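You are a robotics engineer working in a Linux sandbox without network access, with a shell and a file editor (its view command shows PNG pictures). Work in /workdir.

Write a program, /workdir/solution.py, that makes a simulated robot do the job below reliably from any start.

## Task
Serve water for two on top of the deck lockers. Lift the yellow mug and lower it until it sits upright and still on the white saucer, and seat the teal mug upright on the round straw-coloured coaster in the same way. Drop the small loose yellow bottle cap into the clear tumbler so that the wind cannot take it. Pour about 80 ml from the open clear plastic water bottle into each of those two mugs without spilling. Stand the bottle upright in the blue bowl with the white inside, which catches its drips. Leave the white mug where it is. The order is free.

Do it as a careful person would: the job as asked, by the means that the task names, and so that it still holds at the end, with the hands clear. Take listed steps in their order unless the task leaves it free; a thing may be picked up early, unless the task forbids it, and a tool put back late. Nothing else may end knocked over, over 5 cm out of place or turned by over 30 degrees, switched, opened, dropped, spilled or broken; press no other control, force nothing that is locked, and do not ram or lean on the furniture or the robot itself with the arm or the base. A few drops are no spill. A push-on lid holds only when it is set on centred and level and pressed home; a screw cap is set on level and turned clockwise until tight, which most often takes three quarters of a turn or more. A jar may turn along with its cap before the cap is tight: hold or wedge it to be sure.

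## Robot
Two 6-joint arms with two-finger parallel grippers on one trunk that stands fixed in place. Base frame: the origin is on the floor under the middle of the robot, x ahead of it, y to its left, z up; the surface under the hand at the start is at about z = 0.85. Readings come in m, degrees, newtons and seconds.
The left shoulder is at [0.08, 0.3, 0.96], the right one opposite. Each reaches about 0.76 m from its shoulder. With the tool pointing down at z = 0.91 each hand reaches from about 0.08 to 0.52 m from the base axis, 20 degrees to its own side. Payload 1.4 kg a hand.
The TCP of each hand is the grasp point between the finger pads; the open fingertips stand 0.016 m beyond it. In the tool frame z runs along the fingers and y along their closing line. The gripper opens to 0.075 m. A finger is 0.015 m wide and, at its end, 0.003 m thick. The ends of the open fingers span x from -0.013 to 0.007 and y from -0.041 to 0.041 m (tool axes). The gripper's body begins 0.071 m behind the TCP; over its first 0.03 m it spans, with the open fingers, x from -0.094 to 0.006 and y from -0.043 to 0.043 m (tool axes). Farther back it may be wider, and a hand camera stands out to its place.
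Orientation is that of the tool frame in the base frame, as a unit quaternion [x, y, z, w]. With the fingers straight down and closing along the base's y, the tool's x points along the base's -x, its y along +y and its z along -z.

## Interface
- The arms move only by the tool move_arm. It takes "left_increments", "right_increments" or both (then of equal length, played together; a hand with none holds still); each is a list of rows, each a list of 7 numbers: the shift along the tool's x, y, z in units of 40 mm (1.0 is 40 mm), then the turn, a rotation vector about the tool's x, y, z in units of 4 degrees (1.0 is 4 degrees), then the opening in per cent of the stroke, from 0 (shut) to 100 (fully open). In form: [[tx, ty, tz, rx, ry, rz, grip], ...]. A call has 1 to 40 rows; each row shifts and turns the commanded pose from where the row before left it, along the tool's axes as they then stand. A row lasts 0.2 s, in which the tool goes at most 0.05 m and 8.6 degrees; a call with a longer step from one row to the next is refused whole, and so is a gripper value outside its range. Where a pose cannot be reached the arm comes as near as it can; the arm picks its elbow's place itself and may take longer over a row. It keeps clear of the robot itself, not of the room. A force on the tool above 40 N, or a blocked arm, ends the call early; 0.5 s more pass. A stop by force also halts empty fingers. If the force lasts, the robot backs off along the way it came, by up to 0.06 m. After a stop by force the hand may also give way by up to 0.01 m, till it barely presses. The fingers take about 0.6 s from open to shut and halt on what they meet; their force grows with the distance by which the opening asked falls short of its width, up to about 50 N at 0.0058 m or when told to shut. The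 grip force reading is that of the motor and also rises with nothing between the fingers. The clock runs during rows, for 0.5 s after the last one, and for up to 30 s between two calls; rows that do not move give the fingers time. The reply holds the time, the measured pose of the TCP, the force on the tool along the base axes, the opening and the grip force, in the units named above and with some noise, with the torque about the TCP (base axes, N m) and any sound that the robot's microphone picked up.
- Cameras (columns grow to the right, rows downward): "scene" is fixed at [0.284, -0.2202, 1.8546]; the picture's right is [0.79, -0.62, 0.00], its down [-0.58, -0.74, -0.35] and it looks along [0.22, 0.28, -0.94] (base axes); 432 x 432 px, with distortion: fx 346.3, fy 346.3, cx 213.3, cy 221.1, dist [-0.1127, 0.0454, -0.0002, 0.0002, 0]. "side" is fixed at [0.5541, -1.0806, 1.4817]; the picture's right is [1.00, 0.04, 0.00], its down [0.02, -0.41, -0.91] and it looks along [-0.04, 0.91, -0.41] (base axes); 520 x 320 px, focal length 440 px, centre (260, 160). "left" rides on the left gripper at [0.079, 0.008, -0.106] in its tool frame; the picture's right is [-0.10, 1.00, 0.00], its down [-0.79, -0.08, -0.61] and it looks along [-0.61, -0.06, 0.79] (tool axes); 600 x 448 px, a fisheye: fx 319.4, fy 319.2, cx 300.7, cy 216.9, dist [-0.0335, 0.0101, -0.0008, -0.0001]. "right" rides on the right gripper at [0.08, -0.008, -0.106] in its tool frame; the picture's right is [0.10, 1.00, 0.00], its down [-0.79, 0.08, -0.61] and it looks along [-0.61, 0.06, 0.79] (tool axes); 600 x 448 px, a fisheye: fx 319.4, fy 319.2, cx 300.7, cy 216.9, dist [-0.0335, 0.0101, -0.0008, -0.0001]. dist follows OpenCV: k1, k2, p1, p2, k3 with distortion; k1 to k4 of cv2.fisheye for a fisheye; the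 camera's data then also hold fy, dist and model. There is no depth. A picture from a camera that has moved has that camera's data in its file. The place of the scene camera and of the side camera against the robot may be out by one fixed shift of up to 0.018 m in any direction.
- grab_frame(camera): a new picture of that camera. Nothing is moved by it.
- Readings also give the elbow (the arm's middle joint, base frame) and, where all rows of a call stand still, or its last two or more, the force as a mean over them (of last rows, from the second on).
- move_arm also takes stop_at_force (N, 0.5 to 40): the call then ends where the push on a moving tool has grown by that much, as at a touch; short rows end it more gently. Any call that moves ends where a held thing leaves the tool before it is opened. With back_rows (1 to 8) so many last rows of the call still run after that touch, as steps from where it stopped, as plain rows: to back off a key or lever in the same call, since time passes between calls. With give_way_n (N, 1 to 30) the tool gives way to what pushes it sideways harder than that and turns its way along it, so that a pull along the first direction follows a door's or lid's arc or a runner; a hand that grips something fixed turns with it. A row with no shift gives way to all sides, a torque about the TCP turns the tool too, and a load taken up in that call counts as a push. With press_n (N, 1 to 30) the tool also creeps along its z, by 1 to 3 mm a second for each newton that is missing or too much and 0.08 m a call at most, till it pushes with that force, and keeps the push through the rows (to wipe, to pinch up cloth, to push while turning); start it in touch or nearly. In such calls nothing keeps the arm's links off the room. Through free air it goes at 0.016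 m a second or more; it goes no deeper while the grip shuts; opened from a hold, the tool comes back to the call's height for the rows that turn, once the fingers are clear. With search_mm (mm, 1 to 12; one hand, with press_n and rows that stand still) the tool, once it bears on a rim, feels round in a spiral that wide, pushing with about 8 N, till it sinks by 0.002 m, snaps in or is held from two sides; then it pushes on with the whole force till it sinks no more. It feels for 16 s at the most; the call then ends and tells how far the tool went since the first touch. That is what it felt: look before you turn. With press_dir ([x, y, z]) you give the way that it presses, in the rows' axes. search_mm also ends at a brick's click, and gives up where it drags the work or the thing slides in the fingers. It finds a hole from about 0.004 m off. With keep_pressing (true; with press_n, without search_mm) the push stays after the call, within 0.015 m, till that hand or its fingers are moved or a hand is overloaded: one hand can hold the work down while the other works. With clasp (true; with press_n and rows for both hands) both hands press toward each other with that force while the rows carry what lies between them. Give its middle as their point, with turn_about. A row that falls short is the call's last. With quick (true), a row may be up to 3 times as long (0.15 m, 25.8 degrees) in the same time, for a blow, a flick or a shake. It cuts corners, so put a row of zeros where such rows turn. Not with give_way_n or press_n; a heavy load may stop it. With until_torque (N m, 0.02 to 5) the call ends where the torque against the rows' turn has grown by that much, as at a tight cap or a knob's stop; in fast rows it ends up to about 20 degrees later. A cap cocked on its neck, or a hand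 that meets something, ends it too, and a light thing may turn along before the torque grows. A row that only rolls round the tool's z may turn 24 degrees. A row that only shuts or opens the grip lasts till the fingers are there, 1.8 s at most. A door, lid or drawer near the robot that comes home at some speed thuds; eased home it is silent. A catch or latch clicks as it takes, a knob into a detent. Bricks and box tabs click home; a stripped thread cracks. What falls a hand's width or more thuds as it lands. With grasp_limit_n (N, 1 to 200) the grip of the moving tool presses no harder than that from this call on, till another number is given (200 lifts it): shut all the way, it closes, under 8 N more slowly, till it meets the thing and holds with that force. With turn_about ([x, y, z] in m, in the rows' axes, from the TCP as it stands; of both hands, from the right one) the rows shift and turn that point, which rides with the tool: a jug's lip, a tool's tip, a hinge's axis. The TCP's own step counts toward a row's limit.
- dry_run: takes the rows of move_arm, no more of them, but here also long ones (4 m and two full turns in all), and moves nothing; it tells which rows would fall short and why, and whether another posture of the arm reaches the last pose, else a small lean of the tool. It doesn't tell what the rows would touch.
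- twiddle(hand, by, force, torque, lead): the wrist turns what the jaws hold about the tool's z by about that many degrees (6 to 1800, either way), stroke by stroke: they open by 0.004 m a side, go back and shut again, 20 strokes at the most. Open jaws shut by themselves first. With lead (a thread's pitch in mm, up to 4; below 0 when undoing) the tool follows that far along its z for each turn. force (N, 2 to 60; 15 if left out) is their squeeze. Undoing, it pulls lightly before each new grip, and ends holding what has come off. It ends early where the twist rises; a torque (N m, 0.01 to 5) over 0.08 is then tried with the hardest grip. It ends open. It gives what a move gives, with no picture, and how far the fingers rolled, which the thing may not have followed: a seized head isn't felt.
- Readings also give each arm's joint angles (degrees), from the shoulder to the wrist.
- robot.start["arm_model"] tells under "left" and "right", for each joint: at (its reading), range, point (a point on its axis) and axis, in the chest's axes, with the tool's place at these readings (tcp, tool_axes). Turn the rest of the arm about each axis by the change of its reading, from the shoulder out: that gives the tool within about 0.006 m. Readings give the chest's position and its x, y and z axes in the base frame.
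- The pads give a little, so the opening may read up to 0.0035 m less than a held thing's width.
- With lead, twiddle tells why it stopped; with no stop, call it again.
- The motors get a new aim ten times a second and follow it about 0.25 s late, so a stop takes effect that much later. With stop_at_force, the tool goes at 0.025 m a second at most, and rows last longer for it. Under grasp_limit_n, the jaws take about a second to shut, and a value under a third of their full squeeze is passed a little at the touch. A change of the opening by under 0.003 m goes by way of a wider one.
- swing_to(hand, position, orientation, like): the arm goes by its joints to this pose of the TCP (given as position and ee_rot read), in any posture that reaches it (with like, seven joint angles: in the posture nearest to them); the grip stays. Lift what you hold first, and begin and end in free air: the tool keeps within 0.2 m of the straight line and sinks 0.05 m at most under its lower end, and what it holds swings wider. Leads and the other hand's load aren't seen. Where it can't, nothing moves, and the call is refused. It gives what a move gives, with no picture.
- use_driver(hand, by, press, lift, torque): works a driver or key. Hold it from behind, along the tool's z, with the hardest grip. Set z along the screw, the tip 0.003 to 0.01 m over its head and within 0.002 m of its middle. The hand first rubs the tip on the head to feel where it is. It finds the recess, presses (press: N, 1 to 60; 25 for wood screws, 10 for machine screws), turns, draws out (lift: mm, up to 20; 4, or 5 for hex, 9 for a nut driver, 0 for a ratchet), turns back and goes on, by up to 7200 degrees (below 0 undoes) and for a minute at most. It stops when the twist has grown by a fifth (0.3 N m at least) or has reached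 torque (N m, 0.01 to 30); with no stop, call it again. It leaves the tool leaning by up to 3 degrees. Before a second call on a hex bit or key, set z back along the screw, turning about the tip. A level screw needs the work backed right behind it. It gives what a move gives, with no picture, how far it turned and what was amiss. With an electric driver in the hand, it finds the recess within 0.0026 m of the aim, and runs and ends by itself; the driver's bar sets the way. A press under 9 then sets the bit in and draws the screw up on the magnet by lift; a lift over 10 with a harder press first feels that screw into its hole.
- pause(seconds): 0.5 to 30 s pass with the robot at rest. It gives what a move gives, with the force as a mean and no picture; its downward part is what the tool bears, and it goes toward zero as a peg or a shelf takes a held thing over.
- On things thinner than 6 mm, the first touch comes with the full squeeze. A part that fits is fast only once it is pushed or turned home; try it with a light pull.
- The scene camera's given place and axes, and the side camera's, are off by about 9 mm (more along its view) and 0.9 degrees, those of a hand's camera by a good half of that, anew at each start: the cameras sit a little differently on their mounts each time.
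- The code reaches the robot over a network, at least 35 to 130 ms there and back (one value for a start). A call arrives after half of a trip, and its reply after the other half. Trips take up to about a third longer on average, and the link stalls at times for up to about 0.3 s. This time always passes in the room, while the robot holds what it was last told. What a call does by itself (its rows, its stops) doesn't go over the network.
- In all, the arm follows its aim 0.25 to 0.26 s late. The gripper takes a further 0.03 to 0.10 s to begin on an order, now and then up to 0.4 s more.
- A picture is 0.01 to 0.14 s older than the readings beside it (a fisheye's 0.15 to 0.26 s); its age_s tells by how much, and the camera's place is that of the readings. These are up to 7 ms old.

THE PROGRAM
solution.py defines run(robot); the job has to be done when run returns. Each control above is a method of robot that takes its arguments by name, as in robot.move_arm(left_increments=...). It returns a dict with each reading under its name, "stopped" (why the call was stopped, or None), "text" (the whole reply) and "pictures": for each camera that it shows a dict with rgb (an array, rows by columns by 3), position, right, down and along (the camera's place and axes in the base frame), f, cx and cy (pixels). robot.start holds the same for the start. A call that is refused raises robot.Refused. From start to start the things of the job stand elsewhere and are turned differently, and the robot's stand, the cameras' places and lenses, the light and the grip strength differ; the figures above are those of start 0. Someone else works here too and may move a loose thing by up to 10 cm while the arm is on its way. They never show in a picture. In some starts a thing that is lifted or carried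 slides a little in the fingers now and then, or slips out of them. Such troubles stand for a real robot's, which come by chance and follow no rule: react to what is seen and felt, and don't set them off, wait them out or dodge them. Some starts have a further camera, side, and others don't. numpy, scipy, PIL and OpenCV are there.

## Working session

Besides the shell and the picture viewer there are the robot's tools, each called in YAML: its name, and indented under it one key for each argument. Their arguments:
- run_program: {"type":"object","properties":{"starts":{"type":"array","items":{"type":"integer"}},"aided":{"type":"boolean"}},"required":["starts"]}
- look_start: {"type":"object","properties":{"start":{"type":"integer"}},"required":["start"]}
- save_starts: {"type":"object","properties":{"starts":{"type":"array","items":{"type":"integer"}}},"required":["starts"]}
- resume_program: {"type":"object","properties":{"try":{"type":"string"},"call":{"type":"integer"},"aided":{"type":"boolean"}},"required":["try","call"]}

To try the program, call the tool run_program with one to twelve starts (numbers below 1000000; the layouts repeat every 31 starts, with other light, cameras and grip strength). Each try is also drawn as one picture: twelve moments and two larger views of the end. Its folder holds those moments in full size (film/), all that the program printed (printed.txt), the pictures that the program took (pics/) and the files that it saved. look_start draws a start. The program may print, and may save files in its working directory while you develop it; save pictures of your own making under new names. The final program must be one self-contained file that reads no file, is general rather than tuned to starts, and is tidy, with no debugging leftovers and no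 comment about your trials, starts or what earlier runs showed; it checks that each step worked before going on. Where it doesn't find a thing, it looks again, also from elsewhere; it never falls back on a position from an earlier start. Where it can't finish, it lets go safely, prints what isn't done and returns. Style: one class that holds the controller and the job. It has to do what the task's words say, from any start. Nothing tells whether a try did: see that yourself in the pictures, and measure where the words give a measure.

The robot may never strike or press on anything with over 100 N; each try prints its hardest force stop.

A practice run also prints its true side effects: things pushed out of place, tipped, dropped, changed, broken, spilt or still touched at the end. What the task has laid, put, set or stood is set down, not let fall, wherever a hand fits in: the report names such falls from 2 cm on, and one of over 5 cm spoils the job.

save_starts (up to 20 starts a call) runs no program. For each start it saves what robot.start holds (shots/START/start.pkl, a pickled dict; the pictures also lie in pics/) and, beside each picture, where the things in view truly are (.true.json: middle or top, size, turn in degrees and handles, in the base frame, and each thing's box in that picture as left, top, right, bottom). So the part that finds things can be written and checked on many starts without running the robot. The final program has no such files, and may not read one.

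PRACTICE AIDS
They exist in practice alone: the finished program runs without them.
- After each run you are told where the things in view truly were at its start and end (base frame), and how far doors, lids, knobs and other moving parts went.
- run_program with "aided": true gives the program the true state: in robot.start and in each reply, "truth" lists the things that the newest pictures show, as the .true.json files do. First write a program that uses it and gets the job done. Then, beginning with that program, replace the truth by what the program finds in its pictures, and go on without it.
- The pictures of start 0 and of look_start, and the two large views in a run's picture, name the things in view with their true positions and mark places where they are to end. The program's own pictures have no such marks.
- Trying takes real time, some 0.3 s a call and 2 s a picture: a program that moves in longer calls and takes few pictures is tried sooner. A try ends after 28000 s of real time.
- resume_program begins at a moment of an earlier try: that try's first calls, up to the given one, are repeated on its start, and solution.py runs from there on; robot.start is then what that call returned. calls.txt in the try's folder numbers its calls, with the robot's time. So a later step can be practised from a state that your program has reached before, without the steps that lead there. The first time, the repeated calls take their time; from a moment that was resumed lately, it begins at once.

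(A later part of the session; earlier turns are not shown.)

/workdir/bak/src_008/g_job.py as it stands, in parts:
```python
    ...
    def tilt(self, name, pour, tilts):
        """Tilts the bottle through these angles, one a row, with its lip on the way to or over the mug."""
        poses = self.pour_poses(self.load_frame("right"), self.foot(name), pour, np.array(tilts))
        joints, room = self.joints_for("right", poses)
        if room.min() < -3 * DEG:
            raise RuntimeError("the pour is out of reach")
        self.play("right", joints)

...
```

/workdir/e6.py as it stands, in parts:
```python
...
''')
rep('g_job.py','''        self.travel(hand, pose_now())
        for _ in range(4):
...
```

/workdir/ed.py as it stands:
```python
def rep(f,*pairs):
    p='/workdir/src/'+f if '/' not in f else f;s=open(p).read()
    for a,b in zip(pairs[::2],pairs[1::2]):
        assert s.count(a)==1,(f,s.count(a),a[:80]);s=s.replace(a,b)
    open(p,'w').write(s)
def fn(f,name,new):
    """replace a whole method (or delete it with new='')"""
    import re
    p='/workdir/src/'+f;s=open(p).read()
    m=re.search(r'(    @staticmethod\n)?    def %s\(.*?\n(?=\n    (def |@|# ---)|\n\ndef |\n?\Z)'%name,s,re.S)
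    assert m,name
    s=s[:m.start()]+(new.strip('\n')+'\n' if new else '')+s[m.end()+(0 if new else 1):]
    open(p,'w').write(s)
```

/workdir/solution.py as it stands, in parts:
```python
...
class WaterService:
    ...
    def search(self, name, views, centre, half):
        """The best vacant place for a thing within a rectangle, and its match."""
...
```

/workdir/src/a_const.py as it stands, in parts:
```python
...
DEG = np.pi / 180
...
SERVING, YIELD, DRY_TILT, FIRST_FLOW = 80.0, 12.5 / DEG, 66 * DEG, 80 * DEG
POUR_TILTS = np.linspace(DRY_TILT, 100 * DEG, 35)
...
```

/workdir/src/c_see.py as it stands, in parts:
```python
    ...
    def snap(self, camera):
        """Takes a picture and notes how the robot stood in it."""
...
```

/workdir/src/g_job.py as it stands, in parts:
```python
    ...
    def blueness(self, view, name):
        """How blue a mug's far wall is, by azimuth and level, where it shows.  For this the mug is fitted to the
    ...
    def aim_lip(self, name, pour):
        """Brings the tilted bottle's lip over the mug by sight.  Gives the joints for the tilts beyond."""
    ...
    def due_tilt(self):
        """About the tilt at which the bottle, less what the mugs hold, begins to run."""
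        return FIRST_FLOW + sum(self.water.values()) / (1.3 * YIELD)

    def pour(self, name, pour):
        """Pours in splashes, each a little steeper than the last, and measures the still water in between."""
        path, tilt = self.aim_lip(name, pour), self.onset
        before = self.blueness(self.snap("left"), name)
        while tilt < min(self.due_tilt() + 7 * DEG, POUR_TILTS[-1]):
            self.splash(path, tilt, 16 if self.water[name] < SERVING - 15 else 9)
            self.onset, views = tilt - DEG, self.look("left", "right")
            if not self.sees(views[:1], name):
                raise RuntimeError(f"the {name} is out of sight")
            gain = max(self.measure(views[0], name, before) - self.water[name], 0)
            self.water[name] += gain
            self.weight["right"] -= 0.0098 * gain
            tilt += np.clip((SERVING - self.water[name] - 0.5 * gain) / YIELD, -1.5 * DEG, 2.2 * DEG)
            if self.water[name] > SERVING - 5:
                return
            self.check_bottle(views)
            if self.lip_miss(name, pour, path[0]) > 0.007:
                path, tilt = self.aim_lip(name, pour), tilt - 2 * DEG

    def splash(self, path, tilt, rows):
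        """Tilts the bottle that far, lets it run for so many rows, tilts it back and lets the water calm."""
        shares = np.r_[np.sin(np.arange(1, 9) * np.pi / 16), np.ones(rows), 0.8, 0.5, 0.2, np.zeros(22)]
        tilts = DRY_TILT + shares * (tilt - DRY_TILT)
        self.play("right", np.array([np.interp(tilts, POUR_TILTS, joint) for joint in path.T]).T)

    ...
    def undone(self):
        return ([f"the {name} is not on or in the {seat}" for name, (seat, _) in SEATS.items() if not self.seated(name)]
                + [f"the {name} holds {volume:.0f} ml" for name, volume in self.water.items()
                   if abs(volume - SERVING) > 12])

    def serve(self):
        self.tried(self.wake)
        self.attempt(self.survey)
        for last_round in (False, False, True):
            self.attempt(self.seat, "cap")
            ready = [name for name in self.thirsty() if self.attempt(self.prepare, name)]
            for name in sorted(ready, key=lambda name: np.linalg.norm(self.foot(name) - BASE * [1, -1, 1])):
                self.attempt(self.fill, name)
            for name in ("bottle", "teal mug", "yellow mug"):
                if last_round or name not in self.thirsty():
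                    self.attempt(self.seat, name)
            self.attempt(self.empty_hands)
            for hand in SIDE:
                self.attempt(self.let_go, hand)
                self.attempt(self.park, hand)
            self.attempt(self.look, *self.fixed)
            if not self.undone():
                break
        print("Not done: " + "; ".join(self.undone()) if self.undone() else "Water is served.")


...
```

View /workdir/v/a.png

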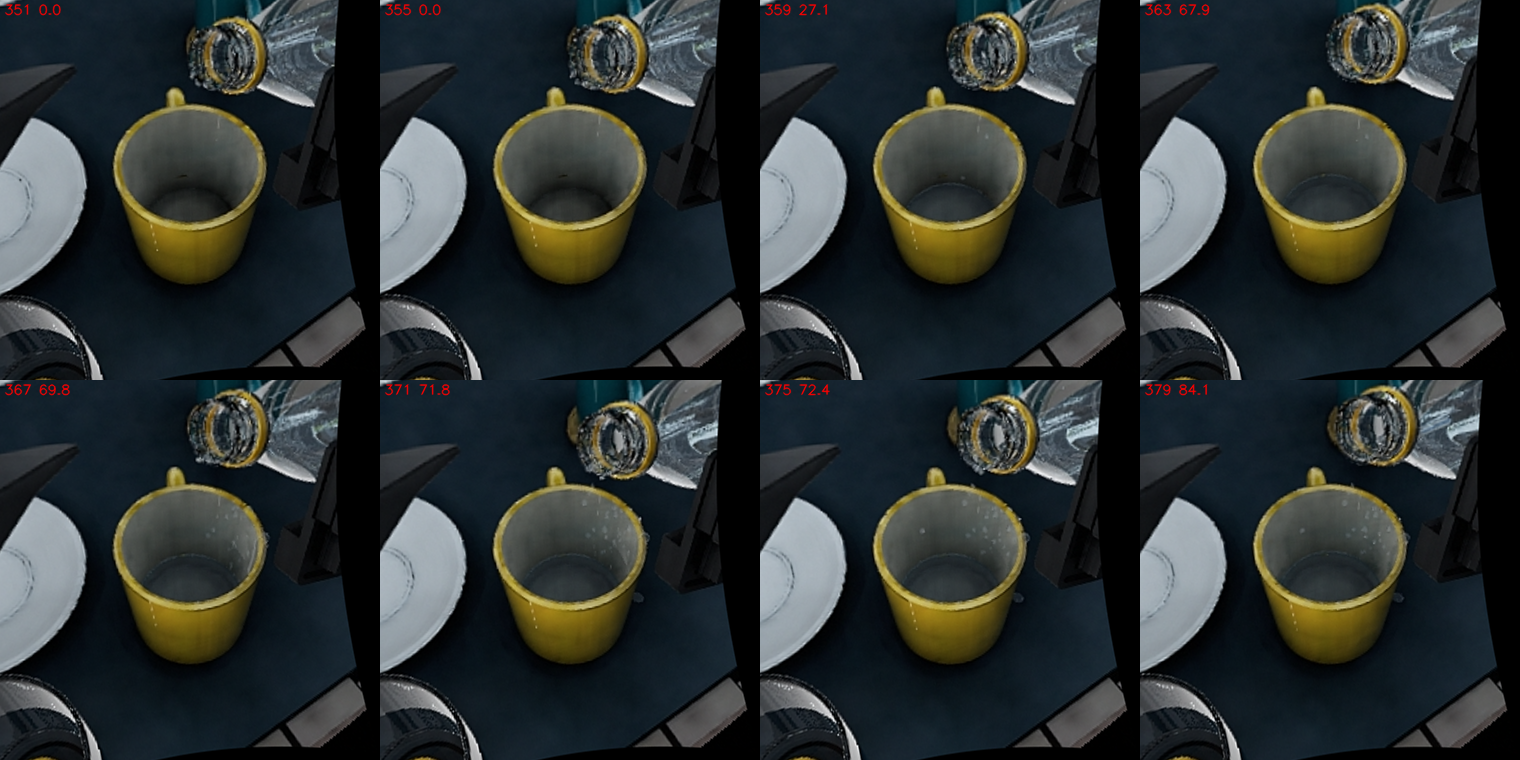

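```bash
cd /workdir && cat src/a_const.py src/b_kin.py && sed -n 1,250p src/c_see.py
```

```text
"""Serves water for two on the deck lockers.

The things are tracked by fitting their outlines to the pictures.  The same filter estimates where the
cameras and the hands truly are, so every grasp and placing is aimed by sight just before it is made.
Lengths are in metres and angles in radians.  A pose is (x, y, z, azimuth, pitch, roll) of a TCP.
"""
from collections import Counter, namedtuple
from itertools import product

import cv2
import numpy as np
from scipy.spatial.transform import Rotation

DEG = np.pi / 180
UP = np.array([0.0, 0.0, 1.0])
BALL = np.array([(np.cos(a) * np.cos(b), np.sin(a) * np.cos(b), np.sin(b))
                 for a in np.arange(8) * np.pi / 4 for b in np.arange(-2, 3) * np.pi / 4])
TOP = 0.85
SIDE = {"left": 1, "right": -1}
OTHER = {"left": "right", "right": "left"}
SCALE = np.array([1, 1, 1, 0.25, 0.25, 0.25])

# The arms.  Joints are ordered base, shoulder, elbow, wrist pitch, wrist yaw, roll.
BASE = np.array([0.06, 0.3, 0.96])
UPPER_ARM, FOREARM, WRIST = 0.264, np.array([-0.06, 0.245]), 0.074
TOOL = np.array([0.044, 0.0, 0.1663])
JOINT_RANGE = np.array([[-140, -80, 16, -88, -88, -118], [140, 115, 173, 88, 88, 118]]) * DEG
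JOINT_LOW = np.array([-120, -60, 17, -79, -82, -112]) * DEG
JOINT_HIGH = np.array([120, 110, 168, 85, 82, 112]) * DEG
# An arm reaches this far from shoulder to wrist; a pose up to SHORTFALL beyond that is taken as nearly as it goes.
LONGEST, SHORTFALL = 0.5095, 0.008
# The joints' stiffness in N m per radian, and the most by which a hand that is free trails its aim.
STIFFNESS, LONGEST_SAG = np.array([80.0, 80.0, 80.0, 10.0, 10.0, 10.0]), 0.09
STROKE = 0.075
APEX = np.array([0.003, 0.0, 0.016])

# Places for a hand: azimuth and radius from its arm's base, height, pitch, and perhaps yaw and roll.
PARKED = (55, 0.3, 1.1, 60)
LOOKOUTS = [dict.fromkeys(SIDE, (-10, 0.3, 1.12, 66)), {"left": (-30, 0.4, 1.13, 55)}, {"right": (-30, 0.4, 1.13, 55)},
            dict.fromkeys(SIDE, (0, 0.45, 1.16, 45, 0, -90))]

# Spheres (x, y, z, radius) round a finger, with y counted from its pad, and round the rest of a hand.
FINGER = np.array([[-0.001, 0.002, 0.009, 0.008], [-0.004, 0.007, -0.012, 0.011], [-0.008, 0.011, -0.033, 0.015],
                   [-0.011, 0.016, -0.052, 0.019], [-0.048, 0.012, -0.048, 0.020]])
PALM = np.array([[-0.012, 0.022, -0.075, 0.024], [-0.012, -0.022, -0.075, 0.024], [-0.08, 0.022, -0.072, 0.026],
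                 [-0.08, -0.022, -0.072, 0.026], [-0.044, 0, -0.11, 0.035], [-0.044, 0, -0.166, 0.04],
                 [0.015, 0, -0.117, 0.012], [0.048, 0, -0.117, 0.012], [0.083, 0, -0.115, 0.018]])
# Corners of a finger, and its two edges as the hand's camera sees them, from the tip back.
FINGER_HULL = np.array([[0.007, 0, 0.017], [-0.01, 0, 0.017], [0.007, 0.004, 0.017], [-0.066, 0, -0.04],
                        [-0.1, 0, -0.06], [0.007, 0, -0.06], [0.007, 0.034, -0.06], [0.007, 0.018, -0.022]])
FINGER_EDGES = np.array([[[-0.010, 0, 0.0049], [-0.016, 0, -0.0021], [-0.024, 0.0006, -0.0101],
                          [-0.032, 0.0013, -0.0181], [-0.040, 0.002, -0.0261]],
                         [[0.006, 0.0059, 0.0039], [0.006, 0.0073, -0.0041], [0.006, 0.0089, -0.0121],
                          [0.006, 0.0121, -0.0201], [0.006, 0.0155, -0.0281]]])

# Colour channels: weights of red, green and blue, and the step that makes a clear edge.
CHANNELS = {"yellow": ([0.5, 0.5, -1.0], 40), "teal": ([-0.6, 1.0, -0.4], 12), "white": ([0.6, 0.4, 0.0], 40),
            "red": ([1.0, 0.0, 0.0], 20), "green": ([-0.5, 1.0, -0.5], 10), "pale": ([1.0, 0.0, -0.45], 12),
            "blue": ([-0.5, -0.5, 1.0], 25), "band": ([0.5, 0.5, -1.0], 40)}
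AGAINST_DARK = ("white", "red", "pale")
BEHIND = 2.2

# Outlines: (kind, radius, height, channel, sign).  A "ring" is seen whole, "top" and "foot" are the arcs that
# bound a body, "face" is an arc across its front, "side" its two flanks; sign 1 is stronger inside or above.
OUTLINES = {
    "bowl": [("ring", 0.0649, 0.0561, "red", 1), ("ring", 0.0636, 0.0566, "blue", -1)],
    "saucer": [("ring", 0.0753, 0.0189, "white", 1)],
    "yellow mug": [("top", 0.0396, 0.089, "yellow", 1), ("side", 0.038, (0.01, 0.08), "yellow", 1),
                   ("foot", 0.0365, 0.0025, "yellow", 1), ("ring", 0.0346, 0.0864, "yellow", -1)],
    "teal mug": [("top", 0.0396, 0.089, "teal", 1), ("side", 0.038, (0.01, 0.08), "teal", 1),
                 ("foot", 0.0365, 0.0025, "teal", 1), ("ring", 0.0353, 0.0869, "teal", -1)],
    "coaster": [("ring", 0.0475, 0.0024, "yellow", 1)],
    "bottle": [("side", 0.0323, (0.01, 0.135), "pale", 1), ("foot", 0.0312, 0.002, "pale", 1),
               ("face", 0.0328, 0.0617, "green", 1), ("side", 0.0328, (0.064, 0.078), "green", 1),
               ("top", 0.0164, 0.1988, "band", 1), ("foot", 0.0154, 0.1964, "band", 1)],
    "white mug": [("top", 0.0398, 0.0884, "white", 1), ("side", 0.0384, (0.01, 0.08), "white", 1),
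                  ("foot", 0.0371, 0.0023, "white", 1)],
    "cap": [("top", 0.0152, 0.0112, "yellow", 1), ("foot", 0.0151, 0.0, "yellow", 1)],
    "tumbler": [("top", 0.0378, 0.09, "pale", 1), ("side", 0.0394, (0.06, 0.088), "pale", 1),
                ("foot", 0.0384, 0.0513, "pale", 1)],
}
# Bodies as upright cylinders (radius, height).
BODIES = {"saucer": [(0.075, 0.02)], "bowl": [(0.068, 0.059)], "coaster": [(0.047, 0.005)],
          "yellow mug": [(0.039, 0.088)], "teal mug": [(0.039, 0.088)], "white mug": [(0.039, 0.088)],
          "bottle": [(0.032, 0.16), (0.02, 0.213)], "tumbler": [(0.04, 0.092)], "cap": [(0.016, 0.013)]}
# Where each thing is to end, and how high above the lockers it rests there.
SEATS = {"cap": ("tumbler", 0.012), "teal mug": ("coaster", 0.005), "yellow mug": ("saucer", 0.006),
         "bottle": ("bowl", 0.007)}
AREA = (np.array([0.61, -0.02, TOP]), (0.25, 0.57))
MUGS = ("yellow mug", "teal mug", "white mug")
HANDLE = np.array([[0.050, 0.072], [0.063, 0.069], [0.072, 0.058], [0.072, 0.044], [0.064, 0.030], [0.050, 0.022]])
# Things that the scene camera alone finds, and the edge evidence that shows a thing to be in its place.
PLAIN = ("bowl", "saucer", "yellow mug", "teal mug", "coaster", "cap")
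SURE = {**dict.fromkeys(OUTLINES, 0.35), "bottle": 0.22}

# Grasps: opening, the tool's pitch (least, best, most, in degrees), range of the held width, force, weight.
Grip = namedtuple("Grip", "opening pitches widths force weight")
GRIPS = {"cap": Grip(0.055, (45, 66, 70), (0.02, 0.036), 15, 0.0),
         "bottle": Grip(STROKE, (4, 12, 20), (0.05, 0.068), 45, 4.6),
         **dict.fromkeys(MUGS[:2], Grip(0.04, (15, 62, 62), (0.0008, 0.02), 200, 2.5))}
# The bottle tapers: its widths at the neck and on the shoulder, and the heights at which it has them.
TAPER = ([0.026, 0.05], [0.19, 0.148])
# How widely the bottle may slide in the fingers: down its own axis, along the tool's y and z, and about its three axes.
BOTTLE_SLIDES = np.array([0.025, 0.001, 0.006, DEG, 8 * DEG, DEG])
# A way to take a thing: the hand, the grasp, how good it is, and how high the thing must rise on its way.
Plan = namedtuple("Plan", "hand grasp merit peak")

# Pouring: millilitres to a mug, and to a splash for each radian more; a tilt at which nothing flows, that at which
# the full bottle begins to run, and those that are planned for; how far out the soft arm can hold the full bottle,
# a mug's inner radius and floor, and the levels at which its wall is looked at.
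SERVING, YIELD, DRY_TILT, FIRST_FLOW = 80.0, 12.5 / DEG, 66 * DEG, 80 * DEG
POUR_TILTS = np.linspace(DRY_TILT, 100 * DEG, 35)
BOTTLE_REACH, MUG_BORE, MUG_FLOOR = 0.665, 0.0345, 0.006
LEVELS = np.arange(-0.002, 0.084, 0.0005)


class WaterService:
    """The controller and the job."""

    def __init__(self, robot):
        self.robot = robot
        self.reply = robot.start
        self.random = np.random.default_rng(1)
        self.fixed = [name for name in ("scene", "side") if name in robot.start["pictures"]]
        self.command = {hand: self.reading(hand) for hand in SIDE}
        self.trim = {hand: np.zeros(6) for hand in SIDE}
        self.opening = {hand: STROKE for hand in SIDE}
        self.held = {hand: None for hand in SIDE}
        self.weight = {hand: 0.0 for hand in SIDE}
        self.load_centre = {hand: np.zeros(3) for hand in SIDE}
        self.first_hold, self.label, self.label_slide, self.label_found = {}, {}, np.zeros(6), True
        self.wanted = {hand: self.read_joints(hand) for hand in SIDE}
        self.water = {"teal mug": 0.0, "yellow mug": 0.0}
        self.onset = FIRST_FLOW - 9 * DEG
        self.sought, self.misses = list(OUTLINES), Counter()
        self.beside = {hand: None for hand in SIDE}
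        self.pour_room = {}
        self.start_filter()

    # ------------------------------------------------------------------ geometry

    @staticmethod
    def turn(axis, angle):
        """Rotation matrices about the x, y or z axis."""
        angle = np.asarray(angle, float)
        matrix = np.zeros(angle.shape + (3, 3))
        i, j = (axis + 1) % 3, (axis + 2) % 3
        matrix[..., axis, axis] = 1
        matrix[..., i, i] = matrix[..., j, j] = np.cos(angle)
        matrix[..., j, i] = np.sin(angle)
        matrix[..., i, j] = -np.sin(angle)
        return matrix

    @staticmethod
    def unit(vectors):
        return vectors / (np.linalg.norm(vectors, axis=-1, keepdims=True) + 1e-12)

    @staticmethod
    def heading(azimuth):
        return np.stack([np.cos(azimuth), np.sin(azimuth), np.zeros_like(azimuth)], -1)

    def axes(self, pose):
        return self.turn(2, pose[..., 3]) @ self.turn(1, pose[..., 4] + np.pi / 2) @ self.turn(2, pose[..., 5])

    @staticmethod
    def as_pose(position, axes):
        azimuth = np.arctan2(axes[..., 1, 2], axes[..., 0, 2])
        pitch = -np.arcsin(np.clip(axes[..., 2, 2], -1, 1))
        roll = np.arctan2(axes[..., 2, 1], -axes[..., 2, 0])
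        return np.concatenate([position, np.stack([azimuth, pitch, roll], -1)], -1)

    def forward(self, hand, joints, links=False):
        """The TCP's position and axes at these joint angles, or the spheres round the arm's links."""
        base, shoulder, elbow, pitch, yaw, roll = np.moveaxis(joints, -1, 0)
        plane = self.turn(2, base)
        upper, fore = plane @ self.turn(1, shoulder), plane @ self.turn(1, shoulder + elbow)
        link = plane @ self.turn(1, shoulder + elbow + pitch - np.pi / 2)
        at_shoulder = BASE * [1, SIDE[hand], 1] + 0.02 * plane[..., 0]
        at_elbow = at_shoulder + UPPER_ARM * upper[..., 2]
        at_pitch = at_elbow + FOREARM[0] * fore[..., 0] + FOREARM[1] * fore[..., 2]
        at_wrist = at_pitch + WRIST * link[..., 0]
        if links:
            bend = at_elbow + FOREARM[0] * fore[..., 0] + 0.05 * fore[..., 2]
            centres = [at_shoulder + k * (at_elbow - at_shoulder) for k in (0.25, 0.5, 0.75, 1)]
            centres += [bend + k * (at_pitch - bend) for k in (0, 0.25, 0.5, 0.75, 1)]
            centres = np.stack(centres + [at_wrist + 0.07 * link[..., 2]], -2)
            return centres, np.array([0.045, 0.045, 0.045, 0.055, 0.045, 0.04, 0.038, 0.038, 0.042, 0.038])
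        axes = link @ self.turn(2, yaw) @ self.turn(1, np.pi / 2) @ self.turn(2, roll)
        return at_wrist + axes @ TOOL, axes

    def inverse(self, hand, position, axes, longest=1.0):
        """Joint angles for a TCP pose, and how much farther the arm could stretch."""
        wrist = position - axes @ TOOL - BASE * [1, SIDE[hand], 1]
        base = np.arctan2(wrist[..., 1], wrist[..., 0])
        local = self.turn(2, -base) @ axes
        yaw = np.arcsin(np.clip(local[..., 1, 2], -1, 1))
        dip = np.arctan2(-local[..., 2, 2], local[..., 0, 2])
        roll = np.arctan2(local[..., 1, 0], local[..., 1, 1])
        out = np.hypot(wrist[..., 0], wrist[..., 1]) - 0.02 - WRIST * np.cos(dip)
        rise = wrist[..., 2] + WRIST * np.sin(dip)
        fore, span = np.hypot(*FOREARM), np.hypot(out, rise)
        cosine = (np.minimum(span, longest) ** 2 - UPPER_ARM ** 2 - fore ** 2) / (2 * UPPER_ARM * fore)
        bend = np.arccos(np.clip(cosine, -1, 1))
        shoulder = np.arctan2(out, rise) - np.arctan2(fore * np.sin(bend), UPPER_ARM + fore * np.cos(bend))
        elbow = bend + np.arctan2(-FOREARM[0], FOREARM[1])
        joints = np.stack([base, shoulder, elbow, dip + np.pi / 2 - shoulder - elbow, yaw, roll], -1)
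        return joints, longest - span

    def reading(self, hand):
        return np.array(self.reply[hand + "_position"]), Rotation.from_quat(self.reply[hand + "_ee_rot"]).as_matrix()

    def read_joints(self, hand):
        return self.inverse(hand, *self.reading(hand))[0]

    def true_frame(self, hand, joints=None):
        """Where the TCP truly is at these read joint angles, by default the present ones."""
        error = self.state[self.slot[hand]]
        joints = self.read_joints(hand) if joints is None else joints
        position, axes = self.forward(hand, joints + error[:6] + error[6:12])
        return position + error[12:], axes

    def true_pose(self, hand):
        return self.as_pose(*self.true_frame(hand))

    def joints_for(self, hand, pose):
        """The joint readings at which the TCP truly has this pose, and their room (negative: out of reach).
        Neither the arm as it is read nor the arm as it truly stands may be stretched out."""
        error = self.state[self.slot[hand]]
        outward = self.unit(pose[..., :2] - BASE[:2] * [1, SIDE[hand]])
        longest = LONGEST - np.maximum(0, outward @ error[12:14] + 0.003)
        joints, spare = self.inverse(hand, pose[..., :3] - error[12:], self.axes(pose), longest)
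        joints = joints - error[:6] - error[6:12]
        return joints, np.minimum(5 * (spare + SHORTFALL), np.minimum(joints - JOINT_LOW, JOINT_HIGH - joints).min(-1))

    @staticmethod
    def both_fingers(points, opening):
        """Points given from one pad, as they lie on the two fingers."""
        moved = np.array(points, float)
        moved[..., 1] += opening / 2
        mirrored = moved.copy()
        mirrored[..., 1] *= -1
        return np.concatenate([moved, mirrored])

    # ------------------------------------------------------------------ pictures

    def start_filter(self):
        """One Gaussian state: the things' feet, the fixed cameras' errors, each arm's joint offsets, backlash
        and shift, and how each hand's load lies in it.  At first an arm's shift makes up for its offsets."""
        arm = np.r_[np.array([1, 1.5, 2, 2.2, 2.2, 2.5, 0.3, 0.3, 0.4, 1.2, 1, 1]) * DEG, [0.004] * 3]
        spreads = {name: np.array([1.0, 1.0, 1e-4]) for name in OUTLINES}
        spreads.update({name: np.r_[[0.014] * 3, [1.0 * DEG] * 3] for name in self.fixed})
        spreads.update({hand: arm for hand in SIDE})
        spreads.update({(hand, "load"): np.ones(6) for hand in SIDE})
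        ends = np.cumsum([len(spread) for spread in spreads.values()])
        self.slot = {name: slice(end - len(spreads[name]), end) for name, end in zip(spreads, ends)}
        self.spread = np.concatenate(list(spreads.values()))
        self.state, root = np.zeros(ends[-1]), np.diag(self.spread)
        self.known, self.handle, self.votes, self.mount, self.seen_at = [], {}, {}, {}, {}
        for hand in SIDE:
            picture, (position, axes) = self.robot.start["pictures"][hand], self.reading(hand)
            self.mount[hand] = [(picture["position"] - position) @ axes, axes.T @ self.picture_axes(picture)]
            self.seen_at[hand] = self.read_joints(hand)
            first, shifts = self.slot[hand].start, self.twist(lambda: self.true_frame(hand), [hand], position)[:3]
            root[first + 12:first + 15, first:first + 6] = -shifts[:, first:first + 6] * arm[:6]
        self.covariance = root @ root.T

    def restart(self, key, values, spreads):
        slot = self.slot[key]
        self.state[slot] = values
        self.covariance[slot, :] = self.covariance[:, slot] = 0
        self.covariance[slot, slot] = np.diag(np.square(spreads))

    def foot(self, name):
        return self.state[self.slot[name]].copy()

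    def put(self, name, foot, spread=0.01):
        """Starts tracking a standing thing afresh at this place."""
        self.restart(name, foot, [spread, spread, 0.001 if foot[2] > TOP + 0.001 else 1e-4])
        self.votes.pop(name, None)
        if name not in self.known:
            self.known.append(name)

    def forget(self, name):
        if name in self.known:
            self.known.remove(name)

    @staticmethod
    def picture_axes(picture):
        return Rotation.from_matrix(np.array([picture["right"], picture["down"], picture["along"]]).T).as_matrix()

    def snap(self, camera):
        """Takes a picture and notes how the robot stood in it."""
        picture = self.robot.grab_frame(camera=camera)["pictures"][camera]
        view = dict(picture, camera=camera, maps={}, image=picture["rgb"].astype(np.float32),
                    joints={hand: self.read_joints(hand) for hand in SIDE},
                    widths={hand: self.reply[hand + "_width"] for hand in SIDE})
        self.place_camera(view)
        return view

    def camera_frame(self, view):
        camera = view["camera"]
        if camera in SIDE:
            position, axes = self.true_frame(camera, view["joints"][camera])
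            return position + axes @ self.mount[camera][0], axes @ self.mount[camera][1]
        error = self.state[self.slot[camera]]
        return view["position"] + error[:3], Rotation.from_rotvec(error[3:]).as_matrix() @ self.picture_axes(view)

    def place_camera(self, view):
        view["eye"], view["axes"] = self.camera_frame(view)

    def twist(self, frame, keys, pivot):
        """How a frame shifts and turns about a pivot with these parts of the state: 6 by the state's size."""
        origin, axes = frame()
        jacobian = np.zeros((6, len(self.state)))
        for index in np.r_[tuple(self.slot[key] for key in keys)]:
            self.state[index] += 1e-5
            moved, turned = frame()
            self.state[index] -= 1e-5
            change = turned @ axes.T
            jacobian[:, index] = np.r_[moved + change @ (pivot - origin) - pivot, change[[2, 0, 1], [1, 2, 0]]] / 1e-5
        return jacobian

    def twists(self, view, names):
        """For each thing, how it moves against the camera with the state."""
        camera = self.twist(lambda: self.camera_frame(view), [view["camera"]], view["eye"])
        return {name: self.twist(lambda: self.thing_frame(name, view["joints"]),
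                                 [hand, (hand, "load")] if hand else [name], view["eye"]) - camera
                for name, hand in zip(names, map(self.holder, names))}

    @staticmethod
    def lens(view, rays):
        """Pixels of rays given in the camera's axes."""
        x, y, z = np.moveaxis(rays, -1, 0)
        k = [float(value) for value in view.get("dist", np.zeros(5))]
        if view.get("model") == "fisheye":
            radius = np.hypot(x, y) + 1e-9
            angle = np.minimum(np.arctan2(radius, z), 1.7)
            square = angle * angle
            scale = angle * (1 + square * (k[0] + square * (k[1] + square * (k[2] + square * k[3])))) / radius
            u, v = x * scale, y * scale
        else:
            depth = np.maximum(z, 1e-3)
            x, y = np.clip(x / depth, -2, 2), np.clip(y / depth, -2, 2)
            square = x * x + y * y
            scale = 1 + square * (k[0] + square * (k[1] + square * k[4]))
            u = x * scale + 2 * k[2] * x * y + k[3] * (square + 2 * x * x)
            v = y * scale + k[2] * (square + 2 * y * y) + 2 * k[3] * x * y
        return np.stack([view["cx"] + view["f"] * u, view["cy"] + view.get("fy", view["f"]) * v], -1)

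    def project(self, view, points):
        return self.lens(view, (points - view["eye"]) @ view["axes"])

    @staticmethod
    def sample(image, pixels, outside=np.nan):
        flat = pixels.reshape(-1, 2).astype(np.float32)
        padded = np.concatenate([flat, np.zeros((1024 - len(flat) % 1024, 2), np.float32)]).reshape(-1, 1024, 2)
        values = cv2.remap(image, padded, None, cv2.INTER_LINEAR, borderValue=[outside] * 4)
        return values.reshape((-1,) + image.shape[2:])[:len(flat)].reshape(pixels.shape[:-1] + image.shape[2:])

    @staticmethod
    def channel(view, name):
        """A colour channel, in units of a clear edge.  That of the thin band on the bottle's neck is blank
        wherever something broad has its colour."""
        if name not in view["maps"]:
            weights, step = CHANNELS[name]
            image = view["maps"][name] = cv2.GaussianBlur(view["image"] @ np.float32(weights) / step, (0, 0), 0.7)
            if name == "band":
                disc = cv2.getStructuringElement(cv2.MORPH_ELLIPSE, (13, 13))
                broad = cv2.morphologyEx(np.uint8(cv2.medianBlur(image, 5) > 0.6), cv2.MORPH_OPEN, disc)
                image[cv2.dilate(broad, disc[4:-4, 4:-4]) > 0] = np.nan
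        return view["maps"][name]

    def holder(self, name):
        return next((hand for hand in SIDE if self.held[hand] == name), None)

    def loads(self):
        return [name for name in self.held.values() if name]

    def load_frame(self, hand):
        """The foot and axes of a hand's load, in the tool's axes."""
        values = self.state[self.slot[hand, "load"]]
        return values[:3].copy(), Rotation.from_rotvec(values[3:]).as_matrix()

    def set_load(self, hand, frame):
        self.state[self.slot[hand, "load"]] = np.r_[frame[0], Rotation.from_matrix(frame[1]).as_rotvec()]

    @staticmethod
    def hold_height(frame):
        """How far up a load with this frame the fingertips are."""
        return (APEX - frame[0]) @ frame[1][:, 2]

    @staticmethod
    def slid(frame, drop, tilt=np.eye(3)):
        """A load's frame after it has run down its own axis by so much, and has turned about the TCP."""
        return (frame[0] - np.multiply.outer(drop, frame[1][:, 2])) @ tilt.T, tilt @ frame[1]

    def thing_frame(self, name, joints=None):
        """A thing's foot and axes, whether it stands or is held."""
        hand = self.holder(name)
        if not hand:
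            return self.foot(name), np.eye(3)
        (position, axes), (foot, lie) = self.true_frame(hand, joints and joints[hand]), self.load_frame(hand)
        return position + axes @ foot, axes @ lie

    def hull_points(self, name):
        """Points whose convex hulls make up a thing, in its own axes."""
        circle = self.heading(np.linspace(0, 2 * np.pi, 20, endpoint=False))
        parts = [np.concatenate([circle * radius + UP * z for z in (0, height / 2, height)])
                 for radius, height in BODIES[name]]
        if name == "bowl":
            parts[0][:20] *= 0.6
        if name in self.handle:
            parts.append(HANDLE[:, :1] * self.heading(self.handle[name]) + HANDLE[:, 1:] * UP)
        return parts

    def free_mask(self, view, name=None, foot=None):
        """For each pixel, how deep the view of this thing is free; BEHIND marks other things in its background."""
        mask = np.full(view["image"].shape[:2], 2 * BEHIND, np.float32)
        covers, eye, ahead = [], view["eye"], view["axes"][:, 2]
        for hand in SIDE:
            position, axes = self.true_frame(hand, view["joints"][hand])
            if hand == view["camera"]:
                for finger in np.split(self.both_fingers(FINGER_HULL, view["widths"][hand]), 2):
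                    between = [finger + k * (corner - finger) for corner in finger for k in (0.33, 0.67, 1)]
                    covers.append((0, position + np.concatenate(between) @ axes.T, 4))
                for edge in np.arange(-0.05, 0.05, 0.02):
                    plate = [(x, y, z) for x in (0.008, -0.1) for y in (edge, edge + 0.02) for z in (-0.058, -0.1)]
                    covers.append((0, position + np.array(plate) @ axes.T, 4))
                continue
            spheres = np.concatenate([self.both_fingers(FINGER, view["widths"][hand]), PALM])
            centres, radii = self.forward(hand, view["joints"][hand], links=True)
            centres = np.concatenate([centres, position + spheres[:, :3] @ axes.T])
            for centre, radius in zip(centres, np.r_[radii, spheres[:, 3]]):
                if (centre - eye) @ ahead > radius:
                    covers.append((np.linalg.norm(centre - eye) - radius, centre + BALL * (radius + 0.008), 1))
        seat = SEATS[name][0] if name in SEATS else None
        for other in self.known + self.loads():
            there, axes = self.thing_frame(other, view["joints"])
            if other != name and (there - eye) @ ahead > 0:
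                hides = other != seat if foot is None else self.hides(other, there, name, foot, eye)
                covers += [(0 if hides else BEHIND, there + part @ axes.T, 2) for part in self.hull_points(other)]
        for depth, points, border in sorted(covers, key=lambda cover: -cover[0]):
            hull = cv2.convexHull(np.clip(self.project(view, points), -3000, 3000).astype(np.int32))
            cv2.fillConvexPoly(mask, hull, depth)
            cv2.polylines(mask, [hull], True, depth, 2 * border)
        if view["camera"] in SIDE:
            cv2.circle(mask, (int(view["cx"]), int(view["cy"])), int(1.02 * view["f"]) + 100, 0, 200)
        return mask

    def in_sight(self, view, mask, rays, channel=None):
        """Which points, given from the camera, the mask leaves free.  Clear plastic needs a free background too."""
        depth = 1.5 * BEHIND if channel == "pale" else np.linalg.norm(rays, axis=-1)
        return self.sample(mask, self.lens(view, np.float32(rays @ view["axes"])), 0) > depth

    def hides(self, other, there, name, foot, eye):
        """Whether another thing is in front of this one where they overlap."""
        if self.holder(other) or self.holder(name):
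            return bool(self.holder(other))
        if other in ("saucer", "coaster", "cap") or (name, other) == ("cap", "tumbler"):
            return False
        if name in ("saucer", "coaster"):
            return True
        if np.hypot(*(there - foot)[:2]) < 0.03:
            return name == "bowl"
        return np.hypot(*(there - eye)[:2]) < np.hypot(*(foot - eye)[:2])

    def outline(self, name, eye, axes):
        """A thing's edges as seen from eyes (..., 3), all relative to its foot.  For each feature: points,
        tangents, outward normals, which points show, the channel and its sign."""
        eye = (eye @ axes)[..., None, :]
        facing, distance = np.arctan2(eye[..., 1], eye[..., 0]), np.hypot(eye[..., 0], eye[..., 1])
        features = []
        for kind, radius, height, channel, sign in OUTLINES[name]:
            flank = np.arccos(np.minimum(1, radius / (distance + 1e-9)))
            if kind == "side":
                height = np.tile(np.linspace(*height, 8), 2)
                radial = self.heading(facing + flank * np.repeat([1, -1], 8))
                tangents, outward, shows = UP + 0 * radial, radial, flank + 0 * height > 0.3
            else:
                around = np.linspace(-np.pi, np.pi, 32, endpoint=False)
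                radial = self.heading(facing + around)
                tangents, rise, near = np.cross(UP, radial), eye[..., 2] - height, np.abs(around) < flank
                shows = {"ring": rise + 0 * around > 0.15 * distance, "top": near != (rise > 0),
                         "foot": near == (rise > 0), "face": np.abs(around) < flank - 0.25}[kind]
                outward = {"top": radial + UP, "foot": radial - UP, "face": 0 * radial - UP}.get(kind, radial)
            points = radial * radius + np.multiply.outer(height, UP)
            normals = self.unit(np.cross(tangents, points - eye))
            normals *= np.sign((normals * outward).sum(-1, keepdims=True))
            if channel in AGAINST_DARK:
                shows = shows & (self.unit(eye - points) @ axes[2] > 0.26)
            features.append((points @ axes.T, tangents @ axes.T, normals @ axes.T, shows, channel, sign))
        return features
```

```bash
cd /workdir && cat src/f_move.py; cat mk.py; wc sol.py
```

```text
    # ------------------------------------------------------------------ moving

    def sag(self, hand, joints):
        """How far each joint gives way, in radians for each newton of load."""
        position, axes = self.forward(hand, joints[..., None, :] + np.r_[np.zeros((1, 6)), 1e-4 * np.eye(6)])
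        heights = (position + axes @ self.load_centre[hand])[..., 2]
        return (heights[..., 1:] - heights[..., :1]) / 1e-4 / STIFFNESS

    def play(self, hand, joints, weights=None, **options):
        """Runs through these joint readings, one a row, aiming past them by what the load will sag."""
        joints = np.array(joints)
        weights = np.broadcast_to(self.weight[hand] if weights is None else weights, len(joints))
        aims = joints + self.trim[hand] + self.sag(hand, joints) * weights[:, None]
        frames = [self.command[hand]]
        for position, axes in zip(*self.forward(hand, np.clip(aims, *JOINT_RANGE))):
            start, turned = frames[-1]
            turn = Rotation.from_matrix(turned.T @ axes).as_rotvec()
            parts = int(max(np.linalg.norm(position - start) / 0.048, np.linalg.norm(turn) / (8.3 * DEG))) + 1
            frames += [(start + share * (position - start), turned @ Rotation.from_rotvec(share * turn).as_matrix())
                       for share in np.arange(1, parts + 1) / parts]
        self.wanted[hand] = joints[-1]
        for first in range(1, len(frames), 40):
            self.send(hand, frames[first:first + 40], **options)

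    def send(self, hand, frames, **options):
        """One call that leads the hand's aim through these frames.  Raises if the arm or its load did not follow."""
        rows = [[*(position - start) @ turned / 0.04, *Rotation.from_matrix(turned.T @ axes).as_rotvec() / (4 * DEG),
                 100 * self.opening[hand] / STROKE]
                for (start, turned), (position, axes) in zip([self.command[hand]] + frames, frames)]
        before = self.reply
        self.reply = self.robot.move_arm(**{hand + "_increments": np.array(rows).tolist()}, **options)
        self.command[hand] = frames[-1]
        mishaps = {arm: self.held[arm] and self.feel_load(arm, before[arm + "_width"]) for arm in SIDE}
        stop = (mishaps[hand] or mishaps[OTHER[hand]] or self.reply["stopped"]
                or ("out of reach" if "out of reach" in self.reply["text"] else ""))
        if self.held[hand] and "blocked" in stop and f"row {len(rows)} " in stop:
            # An arm that only sags under its load can count as blocked once the rows are done, and then sinks.
            # If it rises to its aim again, nothing is in its way.
            self.swing(hand, *frames[-1])
            if np.linalg.norm(frames[-1][0] - self.reading(hand)[0]) < LONGEST_SAG:
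                return
        if stop:
            for arm in SIDE:
                if arm == hand or mishaps[arm] or f"({arm} hand)" in stop:
                    self.resume(arm)
            raise RuntimeError(f"the {hand} arm stopped: {stop}")

    def feel_load(self, hand, width_before):
        """Tells from the fingers' opening whether the load has slipped out, or has run down to where it tapers."""
        name, width = self.held[hand], self.reply[hand + "_width"]
        if width < min(GRIPS[name].widths[0], 0.7 * TAPER[0][0]):
            self.drop_load(hand)
            return f"the {name} has slipped out"
        if name == "bottle" and width < TAPER[0][1]:
            frame = self.load_frame(hand)
            self.set_load(hand, self.slid(frame, np.interp(width, *TAPER) - self.hold_height(frame)))
            self.weight[hand] *= self.thing_frame(name)[0][2] > TOP + 0.015
            if width_before >= TAPER[0][1]:
                return "the bottle has run down to its shoulder"
        return None

    def swing(self, hand, position, axes):
        """Gives the hand a new aim close by, whatever its aim was."""
        self.reply = self.robot.swing_to(hand=hand, position=position.tolist(), like=self.reply[hand + "_joint angles"],
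                                         orientation=Rotation.from_matrix(axes).as_quat().tolist())
        self.command[hand] = position, axes

    def resume(self, hand):
        """After a stop the robot's own aim is unknown, so this sets a new one where the arm is."""
        self.wanted[hand], self.trim[hand] = self.read_joints(hand), np.zeros(6)
        aim = self.wanted[hand] + self.sag(hand, self.wanted[hand]) * self.weight[hand]
        self.command[hand] = self.reading(hand)
        self.swing(hand, *self.forward(hand, np.clip(aim, *JOINT_RANGE)))

    def follow(self, hand, poses, speed):
        """Goes along a path of poses at about this speed, starting and stopping gently."""
        lengths = np.r_[0, np.cumsum(np.linalg.norm(np.diff(poses, axis=0) * SCALE, axis=-1))]
        count = int(lengths[-1] / (0.2 * speed)) + 3
        paces = np.minimum(np.minimum(np.arange(count) + 1, count - np.arange(count)), 3)
        stations = np.r_[np.cumsum(paces) / paces.sum(), 1] * lengths[-1]
        joints, room = self.joints_for(hand, np.array([np.interp(stations, lengths, part) for part in poses.T]).T)
        if room[-1] < -3 * DEG:
            raise RuntimeError(f"the {hand} arm cannot reach")
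        self.play(hand, joints)

    def glide(self, hand, pose, tolerance=0.0015):
        """A short straight move, corrected until the readings agree with it."""
        self.follow(hand, np.array([self.as_pose(*self.true_frame(hand, self.wanted[hand])), pose]), 0.045)
        self.settle(hand, tolerance)

    def settle(self, hand, tolerance=0.0015):
        """Aims past the wanted joint readings by what friction holds back; what is left over is put down to weight."""
        joints, most = self.wanted[hand], 0.25 / STIFFNESS + DEG
        for _ in range(3):
            if np.linalg.norm(self.forward(hand, joints)[0] - self.reading(hand)[0]) < tolerance:
                break
            trim = self.trim[hand] + 0.9 * (joints - self.read_joints(hand))
            self.trim[hand] = np.clip(trim, -most, most)
            if self.laden(hand):
                sag = self.sag(hand, joints)
                self.weight[hand] = np.clip(self.weight[hand] + (trim - self.trim[hand]) @ sag / (sag @ sag), 0, 6)
            self.play(hand, [joints] * 2)

    def laden(self, hand):
        return self.held[hand] not in (None, "cap")

    def free_way(self, hand, goal, obstacles):
        poses = self.route(hand, self.true_pose(hand), goal, self.own_spheres(hand), obstacles, self.laden(hand))
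        if poses is None:
            raise RuntimeError(f"the {hand} arm has no free way")
        return poses

    def travel(self, hand, goal, short=0.0):
        """Goes to a pose by a free way, or to where so much of the way is left."""
        poses = self.free_way(hand, goal, self.obstacles(hand))
        left = np.r_[np.cumsum(np.linalg.norm(np.diff(poses, axis=0) * SCALE, axis=-1)[::-1])[::-1], 0]
        if short and left[0] < short + 0.04:
            return
        self.trim[hand] = np.zeros(6)
        self.follow(hand, poses[left >= short], 0.1 if self.laden(hand) else 0.2)

    def sweep(self, hand, pose):
        """Goes to a pose by turning the joints evenly; for moves that keep away from the lockers."""
        start, goal = self.wanted[hand], self.joints_for(hand, pose)[0]
        steps = np.linspace(0, 1, int(np.abs(goal - start).max() / (7 * DEG)) + 3)[1:]
        self.play(hand, start + np.r_[steps, 1][:, None] * (goal - start))

    def park(self, hand):
        pose = self.polar(hand, *PARKED)
        if not self.held[hand] and np.linalg.norm(self.true_pose(hand)[:3] - pose[:3]) > 0.05:
            self.travel(hand, pose)

    def grip(self, hand, opening, rows=4, **options):
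        self.opening[hand] = opening
        self.play(hand, [self.wanted[hand]] * rows, **options)

    def take_load(self, hand, name):
        """From now on the thing is tracked in the tool's axes."""
        position, axes = self.true_frame(hand)
        foot, slot = (self.foot(name) - position) @ axes, self.slot[hand, "load"]
        if name not in MUGS:
            foot[1] = 0
        self.restart((hand, "load"), np.r_[foot, Rotation.from_matrix(axes.T).as_rotvec()], [0.0015] * 3 + [DEG] * 3)
        self.covariance[slot, slot] += self.slide(hand, 0.002, (8 if name in MUGS else 2) * DEG)
        self.load_centre[hand] = foot + axes[2] * BODIES[name][0][1] * 0.45
        self.held[hand], self.first_hold[hand] = name, self.load_frame(hand)
        self.forget(name)
        if name == "bottle":
            self.label, self.label_found = {}, False
            if self.resting(name, self.foot(name))[2] == TOP:  # in the bowl, the rim would cover the label
                self.learn_label(hand)

    def drop_load(self, hand):
        """From now on the hand's load is tracked where it stands."""
        name = self.held[hand]
        foot, axes = self.thing_frame(name)
        if name in self.handle:
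            self.handle[name] += np.arctan2(axes[1, 0], axes[0, 0])
        self.held[hand], self.weight[hand] = None, 0.0
        self.put(name, self.resting(name, foot), 0.012)

import sys,glob
src=''.join(open(f).read() for f in sorted(glob.glob('/workdir/src/[a-y]_*.py')))
open('/workdir/sol.py','w').write(src)
if len(sys.argv)>1:
    open('/workdir/solution.py','w').write(src+''.join(open(f).read() for f in sys.argv[1:] if f!='clean'))
  1874  12757 108295 sol.py
```

```bash
cd /workdir && python - <<'E'
from ed import *
rep('g_job.py','''        path, tilt = self.aim_lip(name, pour), self.onset
        before = self.blueness(self.snap("left"), name)
        while tilt < min(self.due_tilt() + 7 * DEG, POUR_TILTS[-1]):
            self.splash(path, tilt, 16 if self.water[name] < SERVING - 15 else 9)
''','''        path, tilt = self.aim_lip(name, pour), self.onset
        before = self.blueness(self.snap("left"), name)
        while tilt < min(self.due_tilt() + 7 * DEG, POUR_TILTS[-1]):
            self.splash(path, tilt, self.next_splash(name).rows)
''','''            tilt += np.clip((SERVING - self.water[name] - 0.5 * gain) / YIELD, -1.5 * DEG, 2.2 * DEG)
''','''            lacking = SERVING - self.water[name] - self.next_splash(name).rerun * gain
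            tilt += np.clip(lacking / YIELD, -1.5 * DEG, 2.2 * DEG)
''','''    def pour(self, name, pour):
''','''    def next_splash(self, name):
        return LONG_SPLASH if self.water[name] < SERVING - 15 else SHORT_SPLASH

    def pour(self, name, pour):
''','''        print("Not done: " + "; ".join(self.undone()) if self.undone() else "Water is served.")
''','''        served = " and ".join(f"{volume:.0f} ml in the {name}" for name, volume in self.water.items())
        print("Not done: " + "; ".join(self.undone()) if self.undone() else f"Water is served: {served}.")
''')
rep('a_const.py','''LEVELS = np.arange(-0.002, 0.084, 0.0005)
''','''LEVELS = np.arange(-0.002, 0.084, 0.0005)
# A splash: the rows for which it runs, and the share of the one before that it yields at the same tilt.
Splash = namedtuple("Splash", "rows rerun")
LONG_SPLASH, SHORT_SPLASH = Splash(16, 0.5), Splash(9, 0.22)
''')
E
python mk.py clean && awk 'length>120' solution.py; OMP_NUM_THREADS=1 python smoke.py 2>&1 | tail -3
python - <<'E'
import ast,re
s=open('/workdir/solution.py').read(); t=ast.parse(s)
names=[n.name for n in ast.walk(t) if isinstance(n,ast.FunctionDef)]+[x.id for n in t.body if isinstance(n,ast.Assign) for tg in n.targets for x in ast.walk(tg) if isinstance(x,ast.Name)]
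print('unused',[n for n in names if len(re.findall(r'\b'+n+r'\b',s))<2])
print('classes',[n.name for n in ast.walk(t) if isinstance(n,ast.ClassDef)])
print([l for l in s.splitlines() if re.search(r'open\(|truth|pickle|debug|trial|TODO|print\(|imwrite|sleep',l)])
E
sed -n 292,420p src/c_see.py | grep -n '"""\|#' | cut -c1-140; grep -n '"""\|#' src/e_plan.py | cut -c1-140; ls runs/029_start1004/pics | head -4; head -c 600 runs/029_start1004/calls.txt
```

```text
Water is served: 80 ml in the teal mug and 80 ml in the yellow mug.
unused ['__init__']
classes ['WaterService']
['            print(f"{self.reply[\'t\']:.0f} s: {trouble}")', '        print("Not done: " + "; ".join(self.undone()) if self.undone() else f"Water is served: {served}.")']
6:        """All edge measurements of a thing, with their weights."""
19:        """A Gauss-Newton step that discounts stray edges; drift is how far the prior mean was left."""
28:        """Lets old knowledge fade: things creep a little, and an arm's backlash changes as it moves."""
46:        """The covariance of a load's sliding between the pads, and of its turning about the TCP.  The pads hold
47:        the bottle squarely, while a mug can rock on them."""
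53:        """The outlines of these things that are in sight: names, rays, normals and the images that show them."""
65:        """The draw of six normal variables that best fits edges to their pictures.  A sight is a view, its
66:        edges, and the matrix that turns a draw into their shift and turn about the camera."""
86:        """Coarse search for how these things lie against the camera as a whole, within the uncertainty."""
100:        """Updates the filter with one new picture: first the standing things, which fix the camera, then the loads."""
108:        """Fits the state to the edges of those of the named things that show where they are expected."""
1:    # ------------------------------------------------------------------ planning
4:        """The best parameters in a box and their merit, by sampling ever closer round the best so far."""
20:        """Spheres round a hand and the thing that it carries, in the tool's axes."""
36:        """The spheres round a whole arm at these poses, in the base frame, and the joints' room."""
44:        """Upright cylinders (x, y, radius, top) and spheres to keep off.  A skipped mug leaves its handle;
45:        with a hand, the other arm counts too."""
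50:            cylinders.append((*self.foot("bowl")[:2], 0.05, TOP + 0.22))  # the bottle may stand there unseen
59:        """The least distance of each set of spheres from the obstacles, the floor and the railing; distances
60:        beyond a hand's width are not told apart."""
76:        """How far the arm keeps from everything at each pose; negative too where a pose is out of reach."""
82:        """Poses along a smooth curve that keeps clear of everything, and keeps low with a load; or None."""
119:        """The true pose for one that is read, given from the arm's base in degrees that count outward."""
129:        """The pose of each grasp (azimuth, pitch, variant), and the step back from it into free air.
130:        A mug is pinched at its rim, on the side that the variant's sign gives."""
147:        """The shift of a pose that tests whether the arm has this much reach to spare."""
151:        """The clearance of grasps on a thing at this foot, from the step back to the hold, with a margin of reach."""
159:        """The same where the thing has been carried to the goal and turned."""
168:        """The best way to take a thing and carry it to the goal, or None."""
177:        """One hand's best grasp with this margin of reach, or None."""
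206:        """The poses at which a load has its foot there and is upright, with the tool at these azimuths; tilts
207:        turn it further about the foot."""
213:        """The best stance for setting a hand's load down at the goal, and the clearance there.  A stance is the
214:        tool's azimuth and a slight lean of the load, which lets the arm reach farther."""
231:        """How high over the goal a load must be to clear the rim of its seat."""
237:        """The right hand's poses for pours (azimuth, direction, drop) into a mug at this foot, at these tilts."""
247:        """The best pour into a mug at this foot, a pose from which the left hand can watch it, and the spheres
248:        that the right arm then takes up; or None."""
280:        """A pose whose camera sees the first of two targets from about this far and this high (least, best, most)
281:        and if it can the second, clear of and not blinded by the other arm's spheres at its poses; or None."""
311:        """Vacant places amid the things where this one could stand, the nearest first."""
000_left.json
000_left.png
000_right.json
000_right.png
1 1.6 s move_arm
2 5.5 s move_arm
3 5.6 s grab_frame
4 9.6 s move_arm
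5 11.6 s move_arm
6 15.5 s move_arm
7 15.5 s grab_frame
8 19.6 s move_arm
9 19.6 s grab_frame
10 19.6 s grab_frame
11 24.5 s move_arm
12 27.8 s move_arm
13 27.9 s grab_frame
14 27.9 s grab_frame
15 39.3 s move_arm
16 41.9 s move_arm
17 42.0 s grab_frame
18 42.0 s grab_frame
19 44.6 s move_arm
20 44.6 s grab_frame
21 46.2 s move_arm
22 47.8 s move_arm
23 48.7 s move_arm
24 48.7 s grab_frame
25 50.5 s move_arm
26 51.5 s move_arm
27 52.4 s move_arm
28 53.4 s move_arm
29 57.1 s move_arm
30 59.7 s move_arm
31 59.7 s grab_frame
32
```

```bash
cd /workdir && cp -r src bak/s030 && cp solution.py bak/solution_030.py && md5sum solution.py && tail -5 solution.py
```

```text
bd97deb16b2e3d025360696aafa56b95  solution.py
        print("Not done: " + "; ".join(self.undone()) if self.undone() else f"Water is served: {served}.")


def run(robot):
    WaterService(robot).serve()
```

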